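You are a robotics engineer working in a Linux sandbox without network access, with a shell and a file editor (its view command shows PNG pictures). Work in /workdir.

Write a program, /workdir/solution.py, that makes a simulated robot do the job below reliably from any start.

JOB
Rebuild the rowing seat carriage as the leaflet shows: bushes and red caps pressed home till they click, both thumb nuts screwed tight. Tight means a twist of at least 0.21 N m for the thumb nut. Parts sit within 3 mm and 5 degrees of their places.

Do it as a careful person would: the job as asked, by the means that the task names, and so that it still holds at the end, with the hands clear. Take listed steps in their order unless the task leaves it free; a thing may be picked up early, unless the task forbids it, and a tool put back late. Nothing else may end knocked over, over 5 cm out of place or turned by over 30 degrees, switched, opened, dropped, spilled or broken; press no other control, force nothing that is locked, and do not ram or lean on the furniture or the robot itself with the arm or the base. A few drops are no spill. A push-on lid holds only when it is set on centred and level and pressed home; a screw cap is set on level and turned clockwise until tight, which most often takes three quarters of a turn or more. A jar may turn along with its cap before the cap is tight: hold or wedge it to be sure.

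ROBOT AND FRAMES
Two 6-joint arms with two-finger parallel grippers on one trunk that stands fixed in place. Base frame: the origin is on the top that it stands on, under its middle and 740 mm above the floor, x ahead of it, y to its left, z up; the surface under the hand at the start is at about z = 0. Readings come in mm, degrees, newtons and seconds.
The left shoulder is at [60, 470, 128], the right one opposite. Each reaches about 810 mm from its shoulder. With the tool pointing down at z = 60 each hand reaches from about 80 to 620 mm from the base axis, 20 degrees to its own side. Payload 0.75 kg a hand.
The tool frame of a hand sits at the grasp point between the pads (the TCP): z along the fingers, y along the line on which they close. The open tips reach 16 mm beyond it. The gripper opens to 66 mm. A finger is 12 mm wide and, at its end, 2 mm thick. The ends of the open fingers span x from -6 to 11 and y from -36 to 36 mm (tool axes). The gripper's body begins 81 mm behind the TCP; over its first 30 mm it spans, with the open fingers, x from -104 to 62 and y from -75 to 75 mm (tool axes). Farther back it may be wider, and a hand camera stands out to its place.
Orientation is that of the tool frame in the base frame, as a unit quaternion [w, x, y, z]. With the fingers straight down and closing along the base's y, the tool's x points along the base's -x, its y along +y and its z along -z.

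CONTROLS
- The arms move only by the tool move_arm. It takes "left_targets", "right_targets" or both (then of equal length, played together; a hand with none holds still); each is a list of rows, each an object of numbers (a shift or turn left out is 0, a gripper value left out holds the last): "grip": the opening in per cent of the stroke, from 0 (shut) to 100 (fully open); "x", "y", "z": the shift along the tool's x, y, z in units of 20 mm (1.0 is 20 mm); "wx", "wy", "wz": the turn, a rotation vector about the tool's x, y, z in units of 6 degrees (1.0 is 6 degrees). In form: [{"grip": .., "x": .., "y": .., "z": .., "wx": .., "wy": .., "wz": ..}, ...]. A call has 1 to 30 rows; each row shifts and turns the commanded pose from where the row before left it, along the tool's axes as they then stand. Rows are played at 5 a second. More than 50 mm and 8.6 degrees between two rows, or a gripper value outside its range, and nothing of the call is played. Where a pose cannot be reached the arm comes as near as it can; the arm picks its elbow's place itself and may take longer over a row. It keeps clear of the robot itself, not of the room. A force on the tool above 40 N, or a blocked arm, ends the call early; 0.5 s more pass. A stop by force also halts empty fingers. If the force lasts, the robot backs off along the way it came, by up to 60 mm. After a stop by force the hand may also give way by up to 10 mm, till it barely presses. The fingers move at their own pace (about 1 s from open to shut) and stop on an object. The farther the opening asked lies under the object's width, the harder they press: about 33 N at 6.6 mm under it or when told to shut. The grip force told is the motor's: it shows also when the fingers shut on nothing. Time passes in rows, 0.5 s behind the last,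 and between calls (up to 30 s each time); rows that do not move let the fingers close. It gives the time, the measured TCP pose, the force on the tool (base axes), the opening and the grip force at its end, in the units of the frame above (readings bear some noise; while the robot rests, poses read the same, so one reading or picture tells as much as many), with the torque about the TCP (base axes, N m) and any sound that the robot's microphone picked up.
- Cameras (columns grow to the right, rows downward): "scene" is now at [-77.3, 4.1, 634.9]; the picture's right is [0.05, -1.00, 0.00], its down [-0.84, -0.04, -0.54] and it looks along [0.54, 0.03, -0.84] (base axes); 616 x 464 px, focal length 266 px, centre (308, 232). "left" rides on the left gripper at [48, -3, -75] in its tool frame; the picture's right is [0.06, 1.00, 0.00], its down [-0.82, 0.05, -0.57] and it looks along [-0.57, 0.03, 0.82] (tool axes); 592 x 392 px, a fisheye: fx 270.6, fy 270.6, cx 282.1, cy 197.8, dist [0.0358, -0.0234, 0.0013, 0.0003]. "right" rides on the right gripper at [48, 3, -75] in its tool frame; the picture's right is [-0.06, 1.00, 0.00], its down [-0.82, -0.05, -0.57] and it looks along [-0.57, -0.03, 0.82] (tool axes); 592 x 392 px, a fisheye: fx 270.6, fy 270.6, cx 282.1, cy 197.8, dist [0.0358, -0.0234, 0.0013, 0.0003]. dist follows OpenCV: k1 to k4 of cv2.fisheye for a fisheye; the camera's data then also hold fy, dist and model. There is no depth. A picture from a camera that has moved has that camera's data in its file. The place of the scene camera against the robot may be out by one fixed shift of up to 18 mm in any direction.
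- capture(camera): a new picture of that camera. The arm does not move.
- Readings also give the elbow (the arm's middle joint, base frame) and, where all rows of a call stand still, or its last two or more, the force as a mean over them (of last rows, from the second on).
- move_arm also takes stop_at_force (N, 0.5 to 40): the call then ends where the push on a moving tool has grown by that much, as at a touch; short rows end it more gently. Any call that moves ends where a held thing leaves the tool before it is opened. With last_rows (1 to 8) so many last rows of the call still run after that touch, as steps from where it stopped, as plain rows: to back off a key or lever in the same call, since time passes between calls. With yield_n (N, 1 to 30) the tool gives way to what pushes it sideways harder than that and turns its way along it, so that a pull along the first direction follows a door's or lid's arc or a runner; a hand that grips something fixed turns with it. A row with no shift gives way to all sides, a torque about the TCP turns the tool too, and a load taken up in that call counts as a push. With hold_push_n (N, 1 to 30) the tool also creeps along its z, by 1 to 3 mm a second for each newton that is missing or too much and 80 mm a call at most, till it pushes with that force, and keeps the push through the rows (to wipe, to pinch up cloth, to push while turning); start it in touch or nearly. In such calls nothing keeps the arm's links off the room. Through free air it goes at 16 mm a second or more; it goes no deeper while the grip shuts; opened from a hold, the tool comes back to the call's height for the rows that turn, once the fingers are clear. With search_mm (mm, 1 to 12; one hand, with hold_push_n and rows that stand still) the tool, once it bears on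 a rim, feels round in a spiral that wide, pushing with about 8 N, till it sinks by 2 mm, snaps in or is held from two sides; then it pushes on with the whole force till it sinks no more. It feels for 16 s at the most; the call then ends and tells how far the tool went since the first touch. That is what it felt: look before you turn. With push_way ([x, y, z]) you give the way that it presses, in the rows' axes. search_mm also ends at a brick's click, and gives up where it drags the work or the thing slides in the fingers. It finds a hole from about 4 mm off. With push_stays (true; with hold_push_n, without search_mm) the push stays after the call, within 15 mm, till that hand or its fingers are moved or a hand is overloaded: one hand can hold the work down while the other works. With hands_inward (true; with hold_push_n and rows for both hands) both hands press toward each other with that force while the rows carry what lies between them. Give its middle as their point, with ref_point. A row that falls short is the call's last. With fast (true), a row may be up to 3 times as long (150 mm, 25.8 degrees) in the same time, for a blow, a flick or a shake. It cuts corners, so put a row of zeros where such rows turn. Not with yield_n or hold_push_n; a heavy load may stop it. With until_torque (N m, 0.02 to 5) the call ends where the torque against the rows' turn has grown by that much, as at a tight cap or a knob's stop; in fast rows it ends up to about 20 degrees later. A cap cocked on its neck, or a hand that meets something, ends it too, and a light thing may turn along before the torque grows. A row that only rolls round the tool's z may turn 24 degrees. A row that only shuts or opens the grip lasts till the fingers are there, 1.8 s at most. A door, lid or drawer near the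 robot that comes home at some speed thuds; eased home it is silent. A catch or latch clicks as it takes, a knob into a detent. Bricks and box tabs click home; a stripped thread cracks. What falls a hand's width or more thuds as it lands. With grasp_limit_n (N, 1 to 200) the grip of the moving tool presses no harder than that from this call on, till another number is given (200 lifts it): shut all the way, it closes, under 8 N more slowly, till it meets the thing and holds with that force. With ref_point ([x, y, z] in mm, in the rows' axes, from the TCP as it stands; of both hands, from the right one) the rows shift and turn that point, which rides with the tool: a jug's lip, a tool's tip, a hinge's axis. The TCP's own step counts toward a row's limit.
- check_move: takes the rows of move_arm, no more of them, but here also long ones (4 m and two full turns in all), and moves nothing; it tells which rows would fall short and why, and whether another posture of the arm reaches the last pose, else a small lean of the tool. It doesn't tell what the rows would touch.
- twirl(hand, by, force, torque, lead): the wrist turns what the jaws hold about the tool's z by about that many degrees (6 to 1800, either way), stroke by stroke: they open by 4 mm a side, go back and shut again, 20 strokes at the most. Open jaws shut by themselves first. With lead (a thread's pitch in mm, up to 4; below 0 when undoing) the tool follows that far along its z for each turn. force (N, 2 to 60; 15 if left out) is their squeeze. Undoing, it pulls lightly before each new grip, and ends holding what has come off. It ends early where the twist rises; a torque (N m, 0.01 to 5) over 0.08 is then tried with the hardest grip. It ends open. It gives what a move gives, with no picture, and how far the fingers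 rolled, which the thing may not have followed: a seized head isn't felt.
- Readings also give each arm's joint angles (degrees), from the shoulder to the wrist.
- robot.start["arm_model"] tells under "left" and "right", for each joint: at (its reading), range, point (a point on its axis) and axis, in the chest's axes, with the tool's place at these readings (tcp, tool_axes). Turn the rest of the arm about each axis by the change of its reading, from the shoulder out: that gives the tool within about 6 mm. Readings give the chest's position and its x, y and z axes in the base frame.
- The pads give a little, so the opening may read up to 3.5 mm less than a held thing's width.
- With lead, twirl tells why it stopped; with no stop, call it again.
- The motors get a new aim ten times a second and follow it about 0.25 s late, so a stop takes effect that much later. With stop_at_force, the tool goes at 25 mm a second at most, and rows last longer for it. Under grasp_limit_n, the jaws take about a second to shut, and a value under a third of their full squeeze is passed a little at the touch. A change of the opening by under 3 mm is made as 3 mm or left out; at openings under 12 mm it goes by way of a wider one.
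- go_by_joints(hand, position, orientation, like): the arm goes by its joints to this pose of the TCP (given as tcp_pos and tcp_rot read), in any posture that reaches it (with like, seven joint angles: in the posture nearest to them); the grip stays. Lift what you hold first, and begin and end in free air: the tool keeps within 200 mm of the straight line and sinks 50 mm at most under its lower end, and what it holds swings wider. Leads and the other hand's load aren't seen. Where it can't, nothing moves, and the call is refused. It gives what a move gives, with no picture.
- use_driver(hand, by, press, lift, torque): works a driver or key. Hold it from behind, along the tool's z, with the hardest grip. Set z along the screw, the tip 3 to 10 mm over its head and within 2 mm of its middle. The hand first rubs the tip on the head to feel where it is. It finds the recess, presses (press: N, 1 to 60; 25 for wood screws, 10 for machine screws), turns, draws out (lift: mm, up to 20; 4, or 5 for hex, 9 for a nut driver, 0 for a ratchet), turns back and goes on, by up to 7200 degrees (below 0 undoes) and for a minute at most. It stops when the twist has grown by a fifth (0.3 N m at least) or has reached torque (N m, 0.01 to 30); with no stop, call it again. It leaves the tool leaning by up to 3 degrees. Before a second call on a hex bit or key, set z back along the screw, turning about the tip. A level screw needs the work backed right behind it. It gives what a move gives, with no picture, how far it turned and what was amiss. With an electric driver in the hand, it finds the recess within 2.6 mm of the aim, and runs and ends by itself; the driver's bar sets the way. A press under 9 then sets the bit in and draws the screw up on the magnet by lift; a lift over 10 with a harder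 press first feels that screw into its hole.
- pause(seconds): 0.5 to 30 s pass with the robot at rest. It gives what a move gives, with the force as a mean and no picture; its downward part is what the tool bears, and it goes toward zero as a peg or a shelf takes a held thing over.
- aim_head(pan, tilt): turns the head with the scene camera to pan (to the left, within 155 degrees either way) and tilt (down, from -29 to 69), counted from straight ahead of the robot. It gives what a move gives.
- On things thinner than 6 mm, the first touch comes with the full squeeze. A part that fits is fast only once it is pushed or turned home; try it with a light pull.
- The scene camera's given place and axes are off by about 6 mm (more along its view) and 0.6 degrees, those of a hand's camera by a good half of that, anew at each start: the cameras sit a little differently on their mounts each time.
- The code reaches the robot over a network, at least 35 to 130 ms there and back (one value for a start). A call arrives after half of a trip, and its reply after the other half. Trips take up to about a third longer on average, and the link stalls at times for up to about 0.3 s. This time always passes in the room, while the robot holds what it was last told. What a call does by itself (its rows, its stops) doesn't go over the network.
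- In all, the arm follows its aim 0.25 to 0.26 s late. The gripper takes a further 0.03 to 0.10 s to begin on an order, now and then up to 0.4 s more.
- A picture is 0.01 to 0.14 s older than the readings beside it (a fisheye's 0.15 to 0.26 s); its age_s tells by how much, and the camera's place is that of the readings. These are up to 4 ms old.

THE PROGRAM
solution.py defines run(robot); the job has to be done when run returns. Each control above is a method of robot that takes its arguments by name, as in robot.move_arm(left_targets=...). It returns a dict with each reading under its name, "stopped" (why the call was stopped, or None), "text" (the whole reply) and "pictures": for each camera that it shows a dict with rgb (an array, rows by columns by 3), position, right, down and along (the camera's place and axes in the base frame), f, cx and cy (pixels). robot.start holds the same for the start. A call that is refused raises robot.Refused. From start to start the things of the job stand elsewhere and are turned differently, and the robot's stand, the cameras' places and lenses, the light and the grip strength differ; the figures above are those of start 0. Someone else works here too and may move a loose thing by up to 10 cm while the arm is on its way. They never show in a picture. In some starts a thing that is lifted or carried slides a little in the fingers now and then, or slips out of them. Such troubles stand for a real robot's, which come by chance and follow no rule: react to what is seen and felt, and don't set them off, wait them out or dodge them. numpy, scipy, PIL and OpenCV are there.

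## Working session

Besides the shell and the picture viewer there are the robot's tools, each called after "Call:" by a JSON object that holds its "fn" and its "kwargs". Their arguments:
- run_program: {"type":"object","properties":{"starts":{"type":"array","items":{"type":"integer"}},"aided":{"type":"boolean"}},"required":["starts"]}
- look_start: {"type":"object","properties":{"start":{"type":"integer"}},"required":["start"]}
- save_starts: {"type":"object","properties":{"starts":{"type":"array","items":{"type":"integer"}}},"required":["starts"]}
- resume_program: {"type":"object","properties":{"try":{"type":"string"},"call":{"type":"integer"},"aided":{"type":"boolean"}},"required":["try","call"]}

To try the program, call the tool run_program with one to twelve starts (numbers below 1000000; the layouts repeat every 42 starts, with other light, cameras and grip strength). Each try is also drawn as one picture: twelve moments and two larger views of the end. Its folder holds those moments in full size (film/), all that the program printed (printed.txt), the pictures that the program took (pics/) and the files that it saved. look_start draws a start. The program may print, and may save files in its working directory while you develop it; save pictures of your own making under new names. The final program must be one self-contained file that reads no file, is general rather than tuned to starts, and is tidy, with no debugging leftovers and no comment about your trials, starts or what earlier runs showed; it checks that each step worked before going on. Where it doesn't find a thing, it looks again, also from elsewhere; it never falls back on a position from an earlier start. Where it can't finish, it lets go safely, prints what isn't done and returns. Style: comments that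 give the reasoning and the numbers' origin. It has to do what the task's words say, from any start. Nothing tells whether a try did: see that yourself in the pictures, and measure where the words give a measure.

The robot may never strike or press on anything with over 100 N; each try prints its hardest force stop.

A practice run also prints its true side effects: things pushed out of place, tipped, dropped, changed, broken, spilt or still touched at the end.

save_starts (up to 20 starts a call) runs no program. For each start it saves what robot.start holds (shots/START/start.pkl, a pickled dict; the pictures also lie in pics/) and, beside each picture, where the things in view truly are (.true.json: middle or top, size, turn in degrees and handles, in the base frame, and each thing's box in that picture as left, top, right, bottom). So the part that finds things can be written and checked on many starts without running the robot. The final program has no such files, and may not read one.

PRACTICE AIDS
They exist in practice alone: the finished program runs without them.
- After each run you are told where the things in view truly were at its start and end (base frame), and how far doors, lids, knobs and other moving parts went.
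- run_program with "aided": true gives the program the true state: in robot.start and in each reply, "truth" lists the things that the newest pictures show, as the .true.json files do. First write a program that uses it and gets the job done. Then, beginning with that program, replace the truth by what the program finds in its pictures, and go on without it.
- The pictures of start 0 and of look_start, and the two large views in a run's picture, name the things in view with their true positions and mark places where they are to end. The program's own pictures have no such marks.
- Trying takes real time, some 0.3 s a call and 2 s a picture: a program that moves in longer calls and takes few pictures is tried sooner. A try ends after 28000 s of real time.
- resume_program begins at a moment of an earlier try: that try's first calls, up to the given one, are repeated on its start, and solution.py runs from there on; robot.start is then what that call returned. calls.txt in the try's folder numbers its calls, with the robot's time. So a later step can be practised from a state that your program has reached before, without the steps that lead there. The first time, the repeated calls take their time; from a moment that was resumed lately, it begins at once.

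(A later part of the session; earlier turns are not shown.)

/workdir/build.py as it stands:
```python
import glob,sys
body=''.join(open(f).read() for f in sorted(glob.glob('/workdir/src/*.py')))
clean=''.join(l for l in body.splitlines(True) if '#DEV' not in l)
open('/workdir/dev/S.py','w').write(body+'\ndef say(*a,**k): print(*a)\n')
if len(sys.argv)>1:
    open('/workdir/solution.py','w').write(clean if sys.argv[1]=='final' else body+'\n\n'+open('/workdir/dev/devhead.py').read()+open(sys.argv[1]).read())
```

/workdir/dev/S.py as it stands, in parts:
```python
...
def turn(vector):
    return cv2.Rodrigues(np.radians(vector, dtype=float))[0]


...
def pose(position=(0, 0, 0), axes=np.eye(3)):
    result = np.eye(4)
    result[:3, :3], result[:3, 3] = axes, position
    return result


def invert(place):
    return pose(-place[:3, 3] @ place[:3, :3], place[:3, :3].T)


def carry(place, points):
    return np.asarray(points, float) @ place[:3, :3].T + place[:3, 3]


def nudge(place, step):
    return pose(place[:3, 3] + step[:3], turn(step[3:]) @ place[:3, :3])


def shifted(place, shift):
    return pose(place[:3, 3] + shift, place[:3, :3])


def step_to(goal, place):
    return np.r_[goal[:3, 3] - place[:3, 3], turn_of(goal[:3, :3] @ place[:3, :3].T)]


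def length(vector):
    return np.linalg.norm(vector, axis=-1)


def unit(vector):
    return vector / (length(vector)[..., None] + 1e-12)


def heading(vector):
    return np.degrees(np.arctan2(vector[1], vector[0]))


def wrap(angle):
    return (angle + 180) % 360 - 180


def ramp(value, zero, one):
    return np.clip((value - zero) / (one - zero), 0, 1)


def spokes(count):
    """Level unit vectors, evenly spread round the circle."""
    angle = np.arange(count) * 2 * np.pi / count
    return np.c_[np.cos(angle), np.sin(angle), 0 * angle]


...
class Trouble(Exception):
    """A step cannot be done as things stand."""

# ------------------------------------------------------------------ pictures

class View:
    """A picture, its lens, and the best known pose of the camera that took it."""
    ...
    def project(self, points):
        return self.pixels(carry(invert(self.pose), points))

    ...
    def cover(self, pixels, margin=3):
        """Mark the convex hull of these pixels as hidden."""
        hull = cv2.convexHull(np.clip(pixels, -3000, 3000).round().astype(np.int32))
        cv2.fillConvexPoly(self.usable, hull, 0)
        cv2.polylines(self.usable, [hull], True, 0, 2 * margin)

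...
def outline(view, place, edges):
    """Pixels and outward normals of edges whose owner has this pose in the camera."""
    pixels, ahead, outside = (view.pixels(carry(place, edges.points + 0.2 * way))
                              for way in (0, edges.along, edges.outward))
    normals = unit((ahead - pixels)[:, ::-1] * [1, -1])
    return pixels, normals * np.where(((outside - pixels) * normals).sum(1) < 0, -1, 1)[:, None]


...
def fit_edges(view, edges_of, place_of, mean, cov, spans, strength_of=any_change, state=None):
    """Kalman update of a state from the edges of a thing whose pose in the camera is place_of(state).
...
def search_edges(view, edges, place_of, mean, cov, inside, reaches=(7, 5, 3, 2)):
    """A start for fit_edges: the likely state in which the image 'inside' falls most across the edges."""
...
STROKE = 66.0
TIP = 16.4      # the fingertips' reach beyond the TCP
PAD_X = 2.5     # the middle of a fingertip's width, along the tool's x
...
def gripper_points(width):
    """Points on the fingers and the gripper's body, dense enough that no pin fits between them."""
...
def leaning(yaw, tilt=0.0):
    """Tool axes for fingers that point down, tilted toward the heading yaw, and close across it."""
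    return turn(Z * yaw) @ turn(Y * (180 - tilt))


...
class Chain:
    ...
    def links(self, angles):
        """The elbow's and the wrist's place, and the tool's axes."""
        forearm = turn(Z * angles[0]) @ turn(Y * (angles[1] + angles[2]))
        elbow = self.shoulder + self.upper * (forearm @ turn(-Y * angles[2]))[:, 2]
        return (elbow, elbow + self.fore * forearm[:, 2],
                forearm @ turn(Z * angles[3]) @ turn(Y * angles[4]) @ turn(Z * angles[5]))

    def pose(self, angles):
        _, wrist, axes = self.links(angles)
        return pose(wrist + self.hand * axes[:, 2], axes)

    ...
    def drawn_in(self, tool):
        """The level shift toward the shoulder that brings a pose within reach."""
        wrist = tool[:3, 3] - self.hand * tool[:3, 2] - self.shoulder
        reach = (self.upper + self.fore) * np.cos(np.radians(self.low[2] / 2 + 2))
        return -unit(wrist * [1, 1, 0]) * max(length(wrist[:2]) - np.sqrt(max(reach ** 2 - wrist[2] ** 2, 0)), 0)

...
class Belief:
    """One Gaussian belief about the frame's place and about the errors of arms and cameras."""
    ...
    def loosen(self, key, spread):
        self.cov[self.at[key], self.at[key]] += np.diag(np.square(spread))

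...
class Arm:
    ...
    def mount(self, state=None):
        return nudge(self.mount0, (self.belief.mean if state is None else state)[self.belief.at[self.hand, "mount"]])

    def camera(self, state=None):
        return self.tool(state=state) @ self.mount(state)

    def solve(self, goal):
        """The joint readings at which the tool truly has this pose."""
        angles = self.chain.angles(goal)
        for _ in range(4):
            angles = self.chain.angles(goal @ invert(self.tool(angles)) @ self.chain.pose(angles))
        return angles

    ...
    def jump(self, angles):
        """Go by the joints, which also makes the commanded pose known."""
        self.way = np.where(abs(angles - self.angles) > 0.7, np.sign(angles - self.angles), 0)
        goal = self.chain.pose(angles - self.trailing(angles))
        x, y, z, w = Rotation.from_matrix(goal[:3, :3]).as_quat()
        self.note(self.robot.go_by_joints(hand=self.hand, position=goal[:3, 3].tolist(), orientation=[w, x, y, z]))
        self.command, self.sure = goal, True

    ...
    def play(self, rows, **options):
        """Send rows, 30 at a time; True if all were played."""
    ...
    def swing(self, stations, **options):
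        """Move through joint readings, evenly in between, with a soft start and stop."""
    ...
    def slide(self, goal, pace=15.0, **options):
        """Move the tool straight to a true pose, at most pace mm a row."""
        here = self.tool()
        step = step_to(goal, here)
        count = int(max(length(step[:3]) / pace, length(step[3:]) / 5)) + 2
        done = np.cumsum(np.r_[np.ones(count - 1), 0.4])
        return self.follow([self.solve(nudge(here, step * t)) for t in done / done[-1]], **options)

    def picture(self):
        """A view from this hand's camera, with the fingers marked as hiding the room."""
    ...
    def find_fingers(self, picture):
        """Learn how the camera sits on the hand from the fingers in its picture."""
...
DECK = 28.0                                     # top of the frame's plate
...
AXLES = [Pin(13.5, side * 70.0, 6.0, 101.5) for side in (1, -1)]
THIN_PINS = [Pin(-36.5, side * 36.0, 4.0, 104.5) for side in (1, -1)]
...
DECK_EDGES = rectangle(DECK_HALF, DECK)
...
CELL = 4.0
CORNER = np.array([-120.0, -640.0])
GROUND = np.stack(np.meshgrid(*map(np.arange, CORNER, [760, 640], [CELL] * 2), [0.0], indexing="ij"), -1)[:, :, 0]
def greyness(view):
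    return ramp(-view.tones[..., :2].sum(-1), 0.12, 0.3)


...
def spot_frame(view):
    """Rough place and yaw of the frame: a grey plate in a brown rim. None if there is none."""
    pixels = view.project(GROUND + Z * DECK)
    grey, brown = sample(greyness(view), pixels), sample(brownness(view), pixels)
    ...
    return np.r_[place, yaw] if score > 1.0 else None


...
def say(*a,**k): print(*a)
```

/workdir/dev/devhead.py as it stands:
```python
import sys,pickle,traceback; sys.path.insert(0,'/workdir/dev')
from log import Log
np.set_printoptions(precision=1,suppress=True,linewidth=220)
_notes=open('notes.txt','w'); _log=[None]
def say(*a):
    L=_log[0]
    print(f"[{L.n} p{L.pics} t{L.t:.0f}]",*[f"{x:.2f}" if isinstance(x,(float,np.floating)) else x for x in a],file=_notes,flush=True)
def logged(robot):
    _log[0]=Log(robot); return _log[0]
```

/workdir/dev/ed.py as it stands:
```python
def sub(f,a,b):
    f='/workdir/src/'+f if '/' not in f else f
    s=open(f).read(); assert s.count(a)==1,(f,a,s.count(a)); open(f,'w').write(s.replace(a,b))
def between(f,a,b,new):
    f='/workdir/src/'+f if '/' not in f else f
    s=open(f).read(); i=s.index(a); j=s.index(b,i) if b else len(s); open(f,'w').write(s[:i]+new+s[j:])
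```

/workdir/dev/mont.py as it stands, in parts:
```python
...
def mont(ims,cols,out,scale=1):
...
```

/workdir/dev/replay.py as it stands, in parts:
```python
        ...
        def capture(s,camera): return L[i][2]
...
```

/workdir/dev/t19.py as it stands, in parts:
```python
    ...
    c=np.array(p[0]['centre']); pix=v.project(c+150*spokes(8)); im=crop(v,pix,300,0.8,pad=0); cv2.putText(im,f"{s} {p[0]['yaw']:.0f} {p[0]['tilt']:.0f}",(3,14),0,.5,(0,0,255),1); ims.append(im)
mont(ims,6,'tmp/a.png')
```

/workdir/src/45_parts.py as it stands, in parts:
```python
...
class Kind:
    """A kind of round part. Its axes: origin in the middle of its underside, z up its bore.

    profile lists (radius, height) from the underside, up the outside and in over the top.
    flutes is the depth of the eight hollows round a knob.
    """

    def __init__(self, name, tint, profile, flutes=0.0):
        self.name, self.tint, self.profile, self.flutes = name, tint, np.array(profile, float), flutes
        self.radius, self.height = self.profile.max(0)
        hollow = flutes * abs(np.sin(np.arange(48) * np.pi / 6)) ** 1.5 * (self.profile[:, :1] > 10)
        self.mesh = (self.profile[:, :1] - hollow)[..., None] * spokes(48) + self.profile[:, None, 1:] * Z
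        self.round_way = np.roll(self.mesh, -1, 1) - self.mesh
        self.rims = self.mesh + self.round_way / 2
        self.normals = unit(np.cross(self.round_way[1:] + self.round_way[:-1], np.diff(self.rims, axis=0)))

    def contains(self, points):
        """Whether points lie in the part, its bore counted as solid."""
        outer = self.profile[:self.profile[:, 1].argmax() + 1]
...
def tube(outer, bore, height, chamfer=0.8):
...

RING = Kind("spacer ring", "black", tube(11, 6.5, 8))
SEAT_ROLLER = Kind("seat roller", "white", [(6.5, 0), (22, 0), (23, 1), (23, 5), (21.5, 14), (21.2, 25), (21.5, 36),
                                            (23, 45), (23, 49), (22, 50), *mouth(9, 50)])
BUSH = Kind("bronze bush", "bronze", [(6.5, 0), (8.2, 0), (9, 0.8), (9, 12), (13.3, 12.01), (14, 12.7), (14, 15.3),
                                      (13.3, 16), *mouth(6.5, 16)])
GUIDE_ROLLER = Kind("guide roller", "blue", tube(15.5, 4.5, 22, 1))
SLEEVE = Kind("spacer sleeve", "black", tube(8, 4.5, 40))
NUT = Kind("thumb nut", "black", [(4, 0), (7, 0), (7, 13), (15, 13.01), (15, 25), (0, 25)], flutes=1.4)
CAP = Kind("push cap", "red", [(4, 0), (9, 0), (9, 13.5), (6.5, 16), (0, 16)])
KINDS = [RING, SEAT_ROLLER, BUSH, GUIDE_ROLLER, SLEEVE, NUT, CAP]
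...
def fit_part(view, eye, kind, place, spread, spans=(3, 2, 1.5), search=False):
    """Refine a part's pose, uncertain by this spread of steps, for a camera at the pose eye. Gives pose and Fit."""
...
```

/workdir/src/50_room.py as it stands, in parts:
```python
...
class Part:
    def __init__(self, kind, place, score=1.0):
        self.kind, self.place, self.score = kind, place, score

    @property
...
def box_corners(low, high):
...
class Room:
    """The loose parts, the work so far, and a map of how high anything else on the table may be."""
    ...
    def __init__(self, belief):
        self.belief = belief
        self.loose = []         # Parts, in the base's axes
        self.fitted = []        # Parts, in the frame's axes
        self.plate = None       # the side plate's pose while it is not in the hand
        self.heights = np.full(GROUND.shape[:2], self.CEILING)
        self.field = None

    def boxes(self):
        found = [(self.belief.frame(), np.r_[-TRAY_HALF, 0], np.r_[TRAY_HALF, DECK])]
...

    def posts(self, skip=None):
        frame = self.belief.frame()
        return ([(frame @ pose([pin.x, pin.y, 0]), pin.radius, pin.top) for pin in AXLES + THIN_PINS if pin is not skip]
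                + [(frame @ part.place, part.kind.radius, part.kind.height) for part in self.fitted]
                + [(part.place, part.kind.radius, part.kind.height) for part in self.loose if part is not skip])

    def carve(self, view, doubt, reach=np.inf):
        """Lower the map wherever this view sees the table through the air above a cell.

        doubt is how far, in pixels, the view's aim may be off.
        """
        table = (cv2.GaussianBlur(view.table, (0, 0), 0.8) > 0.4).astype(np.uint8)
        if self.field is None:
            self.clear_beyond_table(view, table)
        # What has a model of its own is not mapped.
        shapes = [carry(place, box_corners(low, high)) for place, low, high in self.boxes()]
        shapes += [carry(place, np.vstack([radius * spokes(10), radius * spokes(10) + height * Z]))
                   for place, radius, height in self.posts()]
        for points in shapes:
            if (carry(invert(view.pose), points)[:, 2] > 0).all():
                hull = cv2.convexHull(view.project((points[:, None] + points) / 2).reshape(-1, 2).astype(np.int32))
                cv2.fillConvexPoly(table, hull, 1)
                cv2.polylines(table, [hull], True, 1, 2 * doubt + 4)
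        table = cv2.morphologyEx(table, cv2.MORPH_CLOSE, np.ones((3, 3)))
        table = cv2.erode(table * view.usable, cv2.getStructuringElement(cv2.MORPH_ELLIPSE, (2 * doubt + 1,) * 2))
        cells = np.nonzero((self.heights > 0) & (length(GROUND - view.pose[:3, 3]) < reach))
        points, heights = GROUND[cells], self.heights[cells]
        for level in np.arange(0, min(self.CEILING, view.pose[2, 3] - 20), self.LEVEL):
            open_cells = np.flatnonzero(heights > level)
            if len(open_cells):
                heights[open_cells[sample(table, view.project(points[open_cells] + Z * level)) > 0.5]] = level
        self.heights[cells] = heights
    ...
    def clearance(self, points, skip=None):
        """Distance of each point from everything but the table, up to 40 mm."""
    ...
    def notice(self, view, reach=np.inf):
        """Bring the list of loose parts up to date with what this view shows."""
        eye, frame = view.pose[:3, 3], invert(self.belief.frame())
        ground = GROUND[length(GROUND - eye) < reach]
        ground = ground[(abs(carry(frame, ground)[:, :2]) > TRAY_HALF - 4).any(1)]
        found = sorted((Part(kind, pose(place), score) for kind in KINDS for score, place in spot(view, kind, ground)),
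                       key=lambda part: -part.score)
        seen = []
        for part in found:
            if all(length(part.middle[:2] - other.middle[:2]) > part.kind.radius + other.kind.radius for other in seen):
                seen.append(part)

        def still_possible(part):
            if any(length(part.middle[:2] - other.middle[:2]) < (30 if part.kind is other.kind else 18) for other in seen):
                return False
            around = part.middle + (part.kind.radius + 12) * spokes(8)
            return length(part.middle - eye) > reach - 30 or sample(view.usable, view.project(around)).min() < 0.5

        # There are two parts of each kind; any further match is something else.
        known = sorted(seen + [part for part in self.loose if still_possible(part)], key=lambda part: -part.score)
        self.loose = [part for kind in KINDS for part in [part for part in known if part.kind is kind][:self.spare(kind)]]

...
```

```bash
cd /workdir && python3 - <<'E'
import sys; sys.path.insert(0,'dev')
from ed import *
sub('45_parts.py','''    flutes is the depth of the eight hollows round a knob.
    """

    def __init__(self, name, tint, profile, flutes=0.0):
        self.name, self.tint, self.profile, self.flutes = name, tint, np.array(profile, float), flutes
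        self.radius, self.height = self.profile.max(0)
''','''    hold is how high the fingertips take it, flutes the depth of the eight hollows round a knob.
    """

    def __init__(self, name, tint, hold, profile, flutes=0.0):
        self.name, self.tint, self.hold, self.flutes = name, tint, hold, flutes
        self.profile = np.array(profile, float)
        self.radius, self.height = self.profile.max(0)
        self.hull = np.vstack([self.radius * spokes(10) + z * Z for z in (0, self.height)])
''')
sub('45_parts.py','"black", tube(11','"black", 1.5, tube(11')
sub('45_parts.py','''"white", [(6.5, 0), (22, 0), (23, 1), (23, 5), (21.5, 14), (21.2, 25), (21.5, 36),
                                            (23, 45)''','''"white", 28, [(6.5, 0), (22, 0), (23, 1), (23, 5), (21.5, 14), (21.2, 25), (21.5, 36),
                                                (23, 45)''')
sub('45_parts.py','''"bronze", [(6.5, 0), (8.2, 0), (9, 0.8), (9, 12), (13.3, 12.01), (14, 12.7), (14, 15.3),
                                      (13.3''','''"bronze", 9, [(6.5, 0), (8.2, 0), (9, 0.8), (9, 12), (13.3, 12.01), (14, 12.7), (14, 15.3),
                                         (13.3''')
sub('45_parts.py','"blue", tube(15.5','"blue", 7, tube(15.5')
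sub('45_parts.py','"black", tube(8','"black", 22, tube(8')
sub('45_parts.py','"black", [(4, 0), (7','"black", 13, [(4, 0), (7')
sub('45_parts.py','"red", [(4','"red", 4, [(4')
between('50_room.py','    def posts(self','    def carve(','''    def posts(self, skip=None):
        """Pose, radius and height of the pins and parts, but for one loose part or one pin with its stack."""
        frame = self.belief.frame()
        posts = [(pose([pin.x, pin.y, 0]), pin.radius, pin.top) for pin in AXLES + THIN_PINS]
        posts += [(part.place, part.kind.radius, part.kind.height) for part in self.fitted]
        return ([(frame @ place, *size) for place, *size in posts
                 if not isinstance(skip, Pin) or length(place[:2, 3] - skip[:2]) > 1]
                + [(part.place, part.kind.radius, part.kind.height) for part in self.loose if part is not skip])

    def silhouettes(self, view, boxes=True):
        """For each thing that has a model, pixels whose hull it fills."""
        shapes = [carry(place, box_corners(low, high)) for place, low, high in self.boxes() if boxes]
        shapes += [carry(place, np.vstack([radius * spokes(10), radius * spokes(10) + height * Z]))
                   for place, radius, height in self.posts()]
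        return [view.project((points[:, None] + points) / 2).reshape(-1, 2) for points in shapes
                if (carry(invert(view.pose), points)[:, 2] > 0).all()]

''')
between('50_room.py','        shapes = [carry(place, box_corners(low, high)) for place, low, high in self.boxes()]\n','        table = cv2.morphologyEx(table, cv2.MORPH_CLOSE','''        for pixels in self.silhouettes(view):
            hull = cv2.convexHull(pixels.astype(np.int32))
            cv2.fillConvexPoly(table, hull, 1)
            cv2.polylines(table, [hull], True, 1, 2 * doubt + 4)
''')
E
cat > src/60_hand.py <<'E'


# ------------------------------------------------------------------ handling

class Hand(Arm):
    """An arm that keeps clear of the room while it looks, takes and puts down."""

    MARGIN = 18.0       # kept from everything on the way; fast moves stray by about 10 mm
    TOUCH = 8.0         # the force that tells a touch from the joints' friction

    def __init__(self, robot, hand, room):
        super().__init__(robot, hand, room.belief)
        self.room = room
        self.load = None        # the Part in the fingers, in the tool's axes
        # High over its own side of the table, out of the way of the scene camera and the other arm.
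        self.home = self.chain.angles(pose(self.chain.shoulder * [1, 1, 0] + [170, 0, 330], leaning(0)))

    def shape(self, opening):
        points = gripper_points(opening)
        return points if self.load is None else np.vstack([points, carry(self.load.place, self.load.kind.hull)])

    def gap(self, angles, points):
        """How near these tool points, or the forearm's underside, come to anything."""
        elbow, wrist, _ = self.chain.links(angles)
        points = np.vstack([carry(self.tool(angles), points), np.linspace(wrist, elbow, 10) - 35 * Z])
        return min(self.room.clearance(points).min(), points[:, 2].min())

    def nearest(self, tool):
        """The joint readings for a true pose, or for the nearest one that is within reach."""
        read = tool @ invert(self.tool(self.chain.angles(tool))) @ self.chain.pose(self.chain.angles(tool))
        return np.clip(self.solve(shifted(tool, self.chain.drawn_in(read))), self.chain.low, self.chain.high)

    def route(self, goal, points):
        """Stations on the way to these joint readings: up, across as low as is safe, and down."""
        far = max(length(self.tool(goal)[:3, 3] - self.tool()[:3, 3]) / 22, abs(goal - self.angles).max() / 9)
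        times = np.linspace(0, 1, int(far) + 3)
        tools = [self.tool(self.angles + t * (goal - self.angles)) for t in times]
        for pull in (0, 70, 140, 210):
            ground = [shifted(tool, pull * min(4 * t, 4 - 4 * t, 1) * unit((self.chain.shoulder - tool[:3, 3]) * [1, 1, 0]))
                      for t, tool in zip(times, tools)]
            lifts = [next((lift for lift in range(0, 300, 15)
                           if self.gap(self.nearest(shifted(tool, lift * Z)), points) >= self.MARGIN), None)
                     for tool in ground[1:-1]]
            if None not in lifts:
                break
        else:
            raise Trouble("no free way for the arm")
        # Each height is reached a station early and left a station late, and the way never dips in between.
        lifts = np.array([0, 0, *lifts, 0, 0])
        lifts = np.maximum.reduce([lifts[:-2], lifts[1:-1], lifts[2:]])
        lifts = np.minimum(np.maximum.accumulate(lifts), np.maximum.accumulate(lifts[::-1])[::-1])
        way = [(tools[0], lifts[0] / 2), *zip(ground, lifts), (tools[-1], lifts[-1] / 2)]
        return [self.nearest(shifted(tool, lift * Z)) for tool, lift in way] + [goal]

    def travel(self, goal, opening=None):
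        """Go to these joint readings through free air."""
        if abs(goal - self.angles).max() < 1 and opening is None:
            return
        points = self.shape(self.width if opening is None else max(opening, self.width))
        if not self.sure and self.load is None and self.gap(self.angles, points) > self.MARGIN:
            self.jump(self.angles)
        if not self.swing(self.route(goal, points), opening=opening):
            raise Trouble(self.reading["stopped"])

    def rest(self):
        self.travel(self.home)

    def settle(self, goal, tolerance=1.0):
        """Go straight to a near pose, and again while the joints stick short of it."""
        for _ in range(3):
            if not self.slide(goal, pace=8):
                raise Trouble(self.reading["stopped"])
            miss = step_to(goal, self.tool())
            say("   settle", miss)  #DEV
            if length(miss[:2]) < tolerance:
                break

    def reach(self, goal, force=TOUCH, pace=5.0):
        """Go straight toward a pose until something is touched. Gives the way left to go along the tool."""
        self.slide(goal, pace=pace, free=False, stop_at_force=force)
        say("   reach", step_to(goal, self.tool()), self.reading[self.hand + "_force"], self.reading["stopped"], self.reading.get("sound"))  #DEV
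        return (goal[:3, 3] - self.tool()[:3, 3]) @ goal[:3, 2]

    def grip(self, opening):
        self.play([{"grip": float(np.clip(100 * opening / STROKE, 0, 100))}])

    def withdraw(self, distance):
        """Back off along the fingers, or straight up with a load."""
        tool = self.tool()
        goal = self.nearest(shifted(tool, distance * (-tool[:3, 2] if self.load is None else Z)))
        if not self.slide(self.tool(goal)):
            raise Trouble(self.reading["stopped"])

    def awkwardness(self, tool, points, skip=None, back=(0, 15, 40)):
        """A cost for working at this pose, from the joints' limits and the room left round the gripper."""
        line = [shifted(tool, -distance * tool[:3, 2]) for distance in back]
        angles = [self.solve(line[0]), self.solve(line[-1])]
        slack = min(map(self.chain.slack, angles))
        if slack < 1:
            return np.inf
        gap = self.room.clearance(np.array([carry(place, points) for place in line]), skip).min()
        return 2 * ramp(slack, 14, 0) ** 2 + abs(angles[0][5]) / 300 + (max(12 - gap, 0) / 5) ** 2

    # -------------------------------------------------------------- looking

    def look(self):
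        """A picture in which the held part, too, is marked as hiding the room."""
        view = self.picture()
        if self.load is not None:
            self.see_load(view)
            view.cover(view.pixels(carry(invert(self.mount()) @ self.load.place, self.load.kind.hull)))
        return view

    def see_load(self, view):
        """Learn how the part sits in the fingers; it can slide along them and turn about their closing line."""
        load = self.load
        if abs(self.width - 2 * load.kind.radius + 1.5) > 3.5:
            raise Trouble(f"the {load.kind.name} has slipped")
        place, fit = fit_part(view, self.mount(), load.kind, load.place, [2.5, 0.4, 2.5, 0.6, 4, 8 * bool(load.kind.flutes)], search=True)
        say("   load", load.kind.name, fit.share, fit.count, place[:3, 3], place[:3, 2] * 57.3, self.width)  #DEV
        if fit.share > 0.45:
            load.place = place

    def see_frame(self, view):
        """Refine the belief from the frame's outline. True if it was seen."""
        belief = self.belief
        grey = greyness(view)
        for pixels in self.room.silhouettes(view, boxes=False):
            view.cover(pixels, 2)

        def place_of(state):
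            return invert(self.camera(state)) @ belief.frame(state)

        start = search_edges(view, DECK_EDGES, place_of, belief.mean, belief.cov, grey)
        fit = max((fit_edges(view, lambda _: DECK_EDGES, place_of, belief.mean, belief.cov, (4, 2.5, 1.5), to_wood, state)
                   for state in (start, belief.mean)), key=lambda fit: fit.share)
        before = invert(belief.frame()) @ self.tool()  #DEV
        if fit.share > 0.55:
            belief.mean, belief.cov = fit.state, fit.cov
        say("   frame", self.hand, fit.share, fit.count, step_to(invert(belief.frame()) @ self.tool(), before))  #DEV
        return fit.share > 0.55

    def look_at(self, point, axes, distance, opening=STROKE):
        """Take a picture with the tool aimed at a point, from this far off or as near as is safe."""
        points = self.shape(opening)
        for back in np.arange(distance, distance + 250, 15):
            angles = self.nearest(pose(point - back * axes[:, 2], axes))
            if self.gap(angles, points) >= self.MARGIN:
                self.travel(angles, opening)
                return self.look()
        raise Trouble("no room to look from")

    def get_bearings(self):
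        """Look at the frame from several postures, which shows the errors of the joints."""
        seen = 0
        for yaw, tilt in ((0, 0), (-45, 10), (45, 25)):
            middle = carry(self.belief.frame(), DECK * Z)
            for more in range(0, 45, 5):
                axes, distance = leaning(heading(middle - self.chain.shoulder) + yaw, tilt + more), 150 + more
                if self.chain.slack(self.solve(pose(middle - distance * axes[:, 2], axes))) > 3:
                    break
            self.belief.loosen("frame", [0.2, 0.2, 0.1])
            seen += self.see_frame(self.look_at(middle, axes, distance))
        if seen < 2:
            raise Trouble(f"the {self.hand} hand's camera does not find the frame")

    # -------------------------------------------------------------- taking and putting down

    def best_grasp(self, part):
        """The least awkward tool pose in which to take a standing part, with its cost."""
        kind, best = part.kind, (np.inf, None)
        points = gripper_points(2 * kind.radius + 12)
        toward = heading(part.middle - self.chain.shoulder)
        depth = min((kind.height - kind.hold) / 2, 5)
        for tilt in (0, 12, 24, 35, 45):
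            # A tilted grasp costs a second one. Its fingertips' lower corner lies 5 mm off their middle.
            cost = 3 * bool(tilt) + tilt / 20
            height = kind.hold + depth * np.cos(np.radians(tilt)) + 5 * np.sin(np.radians(tilt))
            for yaw in toward + np.arange(-165, 166, 15) if cost < best[0] else []:
                if kind.flutes:
                    yaw -= (yaw - heading(part.place[:3, 0]) + 22.5) % 45 - 22.5
                axes = leaning(yaw, tilt)
                tool = pose(part.place[:3, 3] + height * Z - axes @ [0 if kind.flutes else PAD_X, 0, TIP - depth], axes)
                total = cost + self.awkwardness(tool, points, part) + abs(self.solve(tool)[5] - self.angles[5]) / 500
                if total < best[0]:
                    best = total, tool
        return best

    def take(self, part, tool):
        """Close the fingers on a part from a pose close above it, and lift it."""
        self.settle(shifted(tool, -(part.kind.height - part.kind.hold + 6) * tool[:3, 2]), 2)
        if self.reach(tool) > 5:
            self.withdraw(40)
            raise Trouble(f"the fingers met something above the {part.kind.name}")
        self.grip(0)
        say("   grip", self.width, self.reading[self.hand + "_grip_force"], self.reading[self.hand + "_force"])  #DEV
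        if abs(self.width - 2 * part.kind.radius + 1.5) > 3.5:
            self.grip(2 * part.kind.radius + 12)
            self.withdraw(40)
            raise Trouble(f"the fingers missed the {part.kind.name}")
        self.room.loose.remove(part)
        self.load = Part(part.kind, invert(self.tool()) @ part.place)
        self.load.place[1, 3] = 0
        self.withdraw(25)

    def standing(self, foot, yaw):
        """The tool pose, with this heading, in which the held part stands upright on the point foot."""
        axes = leaning(yaw)
        axis = axes @ self.load.place[:3, 2]
        axes = turn(unit(np.cross(axis, Z)) * np.degrees(np.arccos(np.clip(axis[2], -1, 1)))) @ axes
        return pose(foot - axes @ self.load.place[:3, 3], axes)

    def let_go(self, distance):
        opening = self.width + 11
        self.load = None
        self.grip(opening)
        self.withdraw(distance)

    def put_down(self, foot, yaw):
        kind = self.load.kind
        self.travel(self.solve(self.standing(foot + 25 * Z, yaw)))
        self.look()
        self.reach(self.standing(foot - 8 * Z, yaw), 5)
        self.room.loose.append(Part(kind, pose((self.tool() @ self.load.place)[:3, 3] * [1, 1, 0]), 2))
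        self.let_go(kind.height - kind.hold + 25)
E
cat > src/70_job.py <<'E'


# ------------------------------------------------------------------ the job

class Job:
    def __init__(self, robot):
        self.robot, self.belief = robot, Belief()
        self.room = Room(self.belief)
        self.left, self.right = self.hands = [Hand(robot, hand, self.room) for hand in ("left", "right")]

    def scene(self):
        view = View(self.robot.capture(camera="scene")["pictures"]["scene"])
        view.stated = view.pose
        view.pose = nudge(view.stated, self.belief.mean[self.belief.at["scene"]])
        return view

    def survey(self):
        """Find the frame and the parts, and learn the errors of both arms."""
        belief, room = self.belief, self.room
        for hand in self.hands:
            hand.find_fingers(self.robot.start["pictures"][hand.hand])
            hand.jump(hand.home)
        self.robot.aim_head(pan=0, tilt=60)
        view = self.scene()
        belief.mean[belief.at["frame"]] = spot_frame(view)

        def place_of(state):
            return invert(nudge(view.stated, state[belief.at["scene"]])) @ belief.frame(state)

        start = search_edges(view, DECK_EDGES, place_of, belief.mean, belief.cov, greyness(view), (4, 3, 2))
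        fit = fit_edges(view, lambda _: DECK_EDGES, place_of, belief.mean, belief.cov, (3, 2, 1.5), to_wood, start)
        say("scene frame", fit.share, fit.state[:9])  #DEV
        belief.mean, belief.cov = fit.state, fit.cov
        for hands in (self.hands, []):
            view.pose = nudge(view.stated, belief.mean[belief.at["scene"]])
            room.clear()
            room.notice(view)
            room.carve(view, 3)
            for hand in hands:
                hand.get_bearings()
                hand.rest()
        say("belief", belief.mean[:9])  #DEV
        say("loose", *[f"{p.kind.name} {p.middle[:2]} {p.score:.2f};" for p in room.loose])  #DEV

    def candidate(self, kind):
        """The part of this kind that is easiest to take, the hand for it, and the grasp."""
        choices = []
        for part in self.room.loose:
            for hand in self.hands if part.kind is kind else []:
                cost, tool = hand.best_grasp(part)
                choices.append((cost + 3 * (hand is self.left) + 10 * max(0.7 - part.score, 0), part, hand, tool))
        cost, *choice = min(choices, key=lambda choice: choice[0], default=[np.inf])
        if cost == np.inf:
            raise Trouble(f"no {kind.name} in sight and reach")
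        say("candidate", kind.name, cost, choice[1].hand, choice[0].middle, choice[0].score, "tilt", np.degrees(np.arccos(-choice[2][2, 2].clip(-1, 1))))  #DEV
        return choice

    def use(self, hand):
        """Only one arm is over the table at a time."""
        for other in self.hands:
            if other is not hand:
                other.rest()

    def pick(self, kind):
        """Look at a part from ever closer and take it. Gives the hand that holds it."""
        room = self.room
        for _ in range(5):
            part, hand, tool = self.candidate(kind)
            self.use(hand)
            if not part.close:
                view = hand.look_at(tool[:3, 3], tool[:3, :3], 80 - kind.hold)
                room.notice(view, 300)
                room.carve(view, 3, 330)
                continue
            view = hand.look_at(tool[:3, 3], tool[:3, :3], kind.height - kind.hold + 25, 2 * kind.radius + 12)
            place, fit = fit_part(view, view.pose, kind, part.place, [4, 4, 2, 0.3, 0.3, 10 * bool(kind.flutes)], search=True)
            say("   near", fit.share, fit.count, step_to(place, part.place))  #DEV
            if fit.share < 0.5:
                part.close = False
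                continue
            part.place = place
            hand.take(part, hand.best_grasp(part)[1])
            return hand
        raise Trouble(f"could not get a clear look at a {kind.name}")

    def hand_over(self, hand):
        """Stand the held part where the right hand can take it from straight above."""
        spots = GROUND[::5, ::5].reshape(-1, 3)
        spots = spots[(length(spots - self.right.chain.shoulder) < 570) & (length(spots - hand.chain.shoulder) < 700)]
        spots = spots[self.room.top[tuple(((spots[:, :2] - CORNER) // CELL).astype(int).T)]]
        room = self.room.clearance(spots[:, None] + 15 * spokes(6) + 5 * Z).min(1)
        way = length(spots - hand.tool()[:3, 3]) + length(spots - self.belief.frame()[:3, 3])
        points, best = gripper_points(hand.width + 11), (np.inf, None, None)
        for spot in spots[np.argsort(way + 20 * (40 - room))[:25]]:
            there = Part(hand.load.kind, pose(spot))
            toward = heading(spot - hand.chain.shoulder)
            cost, yaw = min((hand.awkwardness(hand.standing(spot, yaw), points), yaw) for yaw in toward + np.arange(-150, 151, 30))
            cost += (40 - self.room.clearance(spot + 15 * spokes(6) + 5 * Z).min()) / 8
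            if cost < best[0]:
                cost += self.right.best_grasp(there)[0]
                if cost < best[0]:
                    best = cost, spot, yaw
        if best[1] is None:
            raise Trouble("no free place to put a part down")
        say("hand over", *best)  #DEV
        hand.put_down(*best[1:])

    def fetch(self, kind):
        """Get a part of this kind into the right hand, held from straight above."""
        for _ in range(3):
            hand = self.pick(kind)
            hand.look()
            if hand is self.right and hand.load.place[2, 2] < -np.cos(np.radians(8)):
                return
            self.hand_over(hand)
        raise Trouble(f"could not bring a {kind.name} within reach")

    def on_pin(self, pin, height):
        return carry(self.belief.frame(), [pin.x, pin.y, height])

    def aim(self, pin, seat):
        """Bring the held part to just above a pin. Gives the tool's heading."""
        hand = self.right
        points = gripper_points(hand.width + 11)
        # The camera looks along the heading, so it sees most of the frame when that points to its middle.
        inward = heading(self.belief.frame()[:3, 3] - self.on_pin(pin, 0))
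        _, yaw = min((hand.awkwardness(hand.standing(self.on_pin(pin, seat), yaw), points, pin, (0, 25, pin.top - seat + 20))
                      + abs(wrap(yaw - inward)) / 150, yaw) for yaw in range(0, 360, 15))
        hand.travel(hand.solve(hand.standing(self.on_pin(pin, pin.top + 22), yaw)))
        self.belief.loosen("frame", [0.5, 0.5, 0.3])
        if not hand.see_frame(hand.look()):
            raise Trouble("the frame is not where it was")
        hand.settle(hand.standing(self.on_pin(pin, pin.top + 4), yaw))
        return yaw

    def thread(self, pin, seat):
        """Lower the held part over a pin until its underside is at the height seat, and let go."""
        hand, kind = self.right, self.right.load.kind
        yaw = self.aim(pin, seat)
        for _ in range(3):
            left = hand.reach(hand.standing(self.on_pin(pin, seat - 1), yaw))
            if left < (5 if kind is not BUSH else 15):
                break
            hand.play([{}] * 3, hold_push_n=8, search_mm=4)
            say("   search", hand.reading["stopped"], hand.reading["text"][-300:])  #DEV
        else:
            raise Trouble(f"the {kind.name} does not go over the pin")
        self.room.fitted.append(Part(kind, pose([pin.x, pin.y, seat])))
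        hand.let_go(pin.top + 22 - seat - kind.hold)
        view = hand.look()
        place, fit = fit_part(view, view.pose, kind, pose(self.on_pin(pin, seat)), [1, 1, 5, 0.3, 0.3, 0], search=True)
        say("   check", fit.share, fit.count, place[:3, 3] - self.on_pin(pin, seat))  #DEV
        return yaw

    def press(self, pin, top, opening, yaw):
        """Press with the fingertips on a part whose top is to end at this height."""
        hand = self.right
        axes = leaning(yaw)

        def tips_at(height):
            return pose(self.on_pin(pin, height) - axes @ [PAD_X, 0, TIP], axes)

        hand.grip(opening)
        hand.settle(tips_at(pin.top + 3))
        hand.reach(tips_at(top - 14), 38)
        say("   press", hand.reading["text"][-400:])  #DEV
        hand.withdraw(pin.top + 25 - top)
E
python3 - <<'E'
import sys; sys.path.insert(0,'/workdir/dev')
from ed import *
sub('50_room.py','''    def __init__(self, kind, place, score=1.0):
        self.kind, self.place, self.score = kind, place, score
''','''    """A part, its pose, how well it matched, and whether a hand's camera has just seen it."""

    def __init__(self, kind, place, score=1.0, close=False):
        self.kind, self.place, self.score, self.close = kind, place, score, close
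''')
sub('50_room.py','''        self.loose = []         # Parts, in the base's axes
        self.fitted = []        # Parts, in the frame's axes
''','''        self.fitted = []        # Parts, in the frame's axes
        self.clear()

    def clear(self):
        self.loose = []         # Parts, in the base's axes
''')
sub('50_room.py','''        found = sorted((Part(kind, pose(place), score) for kind in KINDS for score, place in spot(view, kind, ground)),
                       key=lambda part: -part.score)
''','''        found = sorted((Part(kind, pose(place), score, length(place - eye) < 230)
                        for kind in KINDS for score, place in spot(view, kind, ground)), key=lambda part: -part.score)
        for part in self.loose:
            part.close = False
''')
E
cat > dev/x3.py <<'E'
def run(robot):
    robot=logged(robot); job=Job(robot)
    try:
        job.survey()
        for kind,pins,seat in((RING,AXLES,28),(SEAT_ROLLER,AXLES[:1],36),(BUSH,AXLES[:1],74),(GUIDE_ROLLER,THIN_PINS[:1],28),(SLEEVE,THIN_PINS[:1],50)):
            for pin in pins:
                job.fetch(kind); yaw=job.thread(pin,seat)
                if kind is BUSH: job.press(pin,90,17,yaw); job.right.look()
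        job.right.rest()
    except Exception:
        say(traceback.format_exc()); print('failed')
E
python3 build.py dev/x3.py && python3 -c "import solution"; rm -f notes.txt
```

```text
(no output)
```

Call:
{"fn": "run_program", "kwargs": {"starts": [0,2], "aided": true}}

```text
start 0: the program ran to its end; ended at 16 s after 9 calls; force stops 0; side effects: none; picture: runs/013_start0/film.png
truly, at the start (base frame, mm): side plate middle [385.0, -385.0, 26.0], turned -174.0 degrees; spacer ring middle [251.0, 77.0, 4.0], turned 8.0 degrees; seat roller middle [418.0, 88.0, 25.0], turned 82.0 degrees; guide roller middle [205.0, 165.0, 11.0], turned 173.0 degrees; spacer sleeve middle [91.0, 181.0, 20.0], turned -4.0 degrees; spacer ring middle [318.0, 59.0, 4.0], turned -110.0 degrees; seat roller middle [512.0, 197.0, 25.0], turned -59.0 degrees; guide roller middle [454.0, 9.0, 11.0], turned 9.0 degrees; spacer sleeve middle [212.0, 361.0, 20.0], turned 169.0 degrees; bronze bush middle [452.0, -138.0, 8.0], turned -17.0 degrees; thumb nut middle [285.0, -249.0, 13.0], turned -8.0 degrees; push cap middle [196.0, -63.0, 8.0], turned 121.0 degrees; bronze bush middle [441.0, 278.0, 8.0], turned -39.0 degrees; thumb nut middle [366.0, -227.0, 13.0], turned -76.0 degrees; push cap middle [169.0, -313.0, 8.0], turned -83.0 degrees; carriage frame middle [317.0, -80.0, 55.0], turned -90.0 degrees
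truly, at the end (base frame, mm): side plate middle [385.0, -385.0, 26.0], turned -174.0 degrees; spacer ring middle [251.0, 77.0, 4.0], turned 8.0 degrees; seat roller middle [418.0, 88.0, 25.0], turned 82.0 degrees; guide roller middle [205.0, 165.0, 11.0], turned 173.0 degrees; spacer sleeve middle [91.0, 181.0, 20.0], turned -4.0 degrees; spacer ring middle [318.0, 59.0, 4.0], turned -110.0 degrees; seat roller middle [512.0, 197.0, 25.0], turned -59.0 degrees; guide roller middle [454.0, 9.0, 11.0], turned 9.0 degrees; spacer sleeve middle [212.0, 361.0, 20.0], turned 169.0 degrees; bronze bush middle [452.0, -138.0, 8.0], turned -17.0 degrees; thumb nut middle [285.0, -249.0, 13.0], turned -8.0 degrees; push cap middle [196.0, -63.0, 8.0], turned 121.0 degrees; bronze bush middle [441.0, 278.0, 8.0], turned -39.0 degrees; thumb nut middle [366.0, -227.0, 13.0], turned -76.0 degrees; push cap middle [169.0, -313.0, 8.0], turned -83.0 degrees
failed

start 2: the program ran to its end; ended at 6 s after 4 calls; force stops 0; side effects: none; picture: runs/013_start2/film.png
truly, at the start (base frame, mm): side plate middle [403.0, -436.0, 20.0], turned 19.0 degrees; spacer ring middle [48.0, 90.0, 4.0], turned -20.0 degrees; seat roller middle [456.0, 271.0, 25.0], turned -154.0 degrees; guide roller middle [246.0, 99.0, 11.0], turned 29.0 degrees; spacer sleeve middle [114.0, -101.0, 20.0], turned -122.0 degrees; spacer ring middle [250.0, 167.0, 4.0], turned -73.0 degrees; seat roller middle [389.0, 4.0, 25.0], turned -166.0 degrees; guide roller middle [223.0, 270.0, 11.0], turned -46.0 degrees; spacer sleeve middle [304.0, 254.0, 20.0], turned -16.0 degrees; bronze bush middle [417.0, 108.0, 8.0], turned -172.0 degrees; thumb nut middle [235.0, -434.0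, 13.0], turned -80.0 degrees; push cap middle [102.0, -167.0, 8.0], turned -69.0 degrees; bronze bush middle [410.0, -138.0, 8.0], turned 123.0 degrees; thumb nut middle [137.0, -237.0, 13.0], turned -156.0 degrees; push cap middle [444.0, -201.0, 8.0], turned 30.0 degrees; carriage frame middle [267.0, -80.0, 55.0], turned -90.0 degrees
truly, at the end (base frame, mm): side plate middle [403.0, -436.0, 20.0], turned 19.0 degrees; spacer ring middle [48.0, 90.0, 4.0], turned -20.0 degrees; seat roller middle [456.0, 271.0, 25.0], turned -154.0 degrees; guide roller middle [246.0, 99.0, 11.0], turned 29.0 degrees; spacer sleeve middle [114.0, -101.0, 20.0], turned -122.0 degrees; spacer ring middle [250.0, 167.0, 4.0], turned -73.0 degrees; seat roller middle [389.0, 4.0, 25.0], turned -166.0 degrees; guide roller middle [223.0, 270.0, 11.0], turned -46.0 degrees; spacer sleeve middle [304.0, 254.0, 20.0], turned -16.0 degrees; bronze bush middle [417.0, 108.0, 8.0], turned -172.0 degrees; thumb nut middle [235.0, -434.0, 13.0], turned -80.0 degrees; push cap middle [102.0, -167.0, 8.0], turned -69.0 degrees; bronze bush middle [410.0, -138.0, 8.0], turned 123.0 degrees; thumb nut middle [137.0, -237.0, 13.0], turned -156.0 degrees; push cap middle [444.0, -201.0, 8.0], turned 30.0 degrees; yellow plate middle [355.0, 472.0, 59.0], turned 93.0 degrees
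failed
```

```bash
cd /workdir; cat runs/013_start*/notes.txt | cut -c1-260 | grep -v '\^\^\|~~'
```

```text
[4 p1 t5] scene frame 0.97 [314.7 -74.   -0.3   0.8  -0.2  -5.3   0.1   0.4   0. ]
[7 p2 t14]    frame left 1.00 46 [-0.5 -2.3  0.   0.2 -0.7 -0.3]
[9 p3 t16]    frame left 0.00 1 [0. 0. 0. 0. 0. 0.]
[9 p3 t16] Traceback (most recent call last):
  File "solution.py", line 1362, in run
    job.survey()
  File "solution.py", line 1220, in survey
    hand.get_bearings()
  File "solution.py", line 1118, in get_bearings
    seen += self.see_frame(self.look_at(middle, axes, distance))
  File "solution.py", line 1104, in look_at
    self.travel(angles, opening)
  File "solution.py", line 1017, in travel
    if not self.swing(self.route(goal, points), opening=opening):
  File "solution.py", line 1002, in route
    raise Trouble("no free way for the arm")
<run_path>.Trouble: no free way for the arm

[4 p1 t5] scene frame 0.97 [251.8 -83.6   0.4   0.   -0.4  -4.4   0.2  -0.2  -0. ]
[4 p1 t5] Traceback (most recent call last):
  File "solution.py", line 1362, in run
    job.survey()
  File "solution.py", line 1220, in survey
    hand.get_bearings()
  File "solution.py", line 1118, in get_bearings
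    seen += self.see_frame(self.look_at(middle, axes, distance))
  File "solution.py", line 1104, in look_at
    self.travel(angles, opening)
  File "solution.py", line 1017, in travel
    if not self.swing(self.route(goal, points), opening=opening):
  File "solution.py", line 1002, in route
    raise Trouble("no free way for the arm")
<run_path>.Trouble: no free way for the arm
```

```bash
cd /workdir && cat >> dev/replay.py <<'E'
class End(BaseException): pass
class Replay:
    """Gives the logged replies in order."""
    class Refused(Exception): pass
    def __init__(s,run,stop=10**9):
        import glob
        s.L=read(glob.glob(f'/workdir/runs/{run}/log.pkl')[0]); s.start=s.L[0][2]; s.n=0; s.stop=stop
    def __getattr__(s,n):
        def g(**k):
            s.n+=1
            if s.n>=len(s.L) or s.n>s.stop or s.L[s.n][0]!=n: s.n-=1; s.asked=n,k; raise End()
            if 'refused' in s.L[s.n][2]: raise s.Refused(s.L[s.n][2]['refused'])
            return s.L[s.n][2]
        return g
def heightmap(room,marks=()):
    im=cv2.applyColorMap(np.clip(room.heights*255/300,0,255).astype(np.uint8),cv2.COLORMAP_TURBO); im=cv2.resize(im,None,fx=3,fy=3,interpolation=0)
    px=lambda p:tuple((((np.array(p[:2])-CORNER)/CELL+.5)*3)[::-1].astype(int).tolist())
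    for pl,r,h in room.posts(): cv2.circle(im,px(pl[:3,3]),int(r*3/CELL),(255,255,255),1)
    for p in marks: cv2.circle(im,px(p),2,(0,255,0),-1)
    return im[::-1,::-1].copy()
E
cat > dev/t21.py <<'E'
from replay import *
from mont import mont
ims=[]
for r in('013_start0','013_start2'):
    R=Replay(r); job=Job(R)
    try: job.survey()
    except (Trouble,End) as e: print(repr(e))
    h=job.left; print(h.angles,h.tool()[:3,3],h.gap(h.angles,h.shape(66)))
    ims.append(heightmap(job.room,carry(h.tool(),h.shape(66))))
mont(ims,2,'tmp/a.png')
E
python3 dev/t21.py
```

```text
scene frame 0.9736842105263158 [314.69 -74.03  -0.31   0.84  -0.18  -5.34   0.06   0.38   0.  ]
   frame left 1.0 46 [-0.54 -2.32  0.05  0.16 -0.72 -0.32]
   frame left 0.0 1 [0. 0. 0. 0. 0. 0.]
Trouble('no free way for the arm')
[-121.22    1.47   21.33   83.03  125.78  -16.92] [146.93 301.51 596.34] 1.1800000667572021
scene frame 0.9671052631578947 [251.81 -83.56   0.36   0.02  -0.4   -4.37   0.23  -0.23  -0.01]
Trouble('no free way for the arm')
[  0.03 -20.62  87.73   0.   112.77  -0.2 ] [229.1 469.9 331. ] 0.0
```

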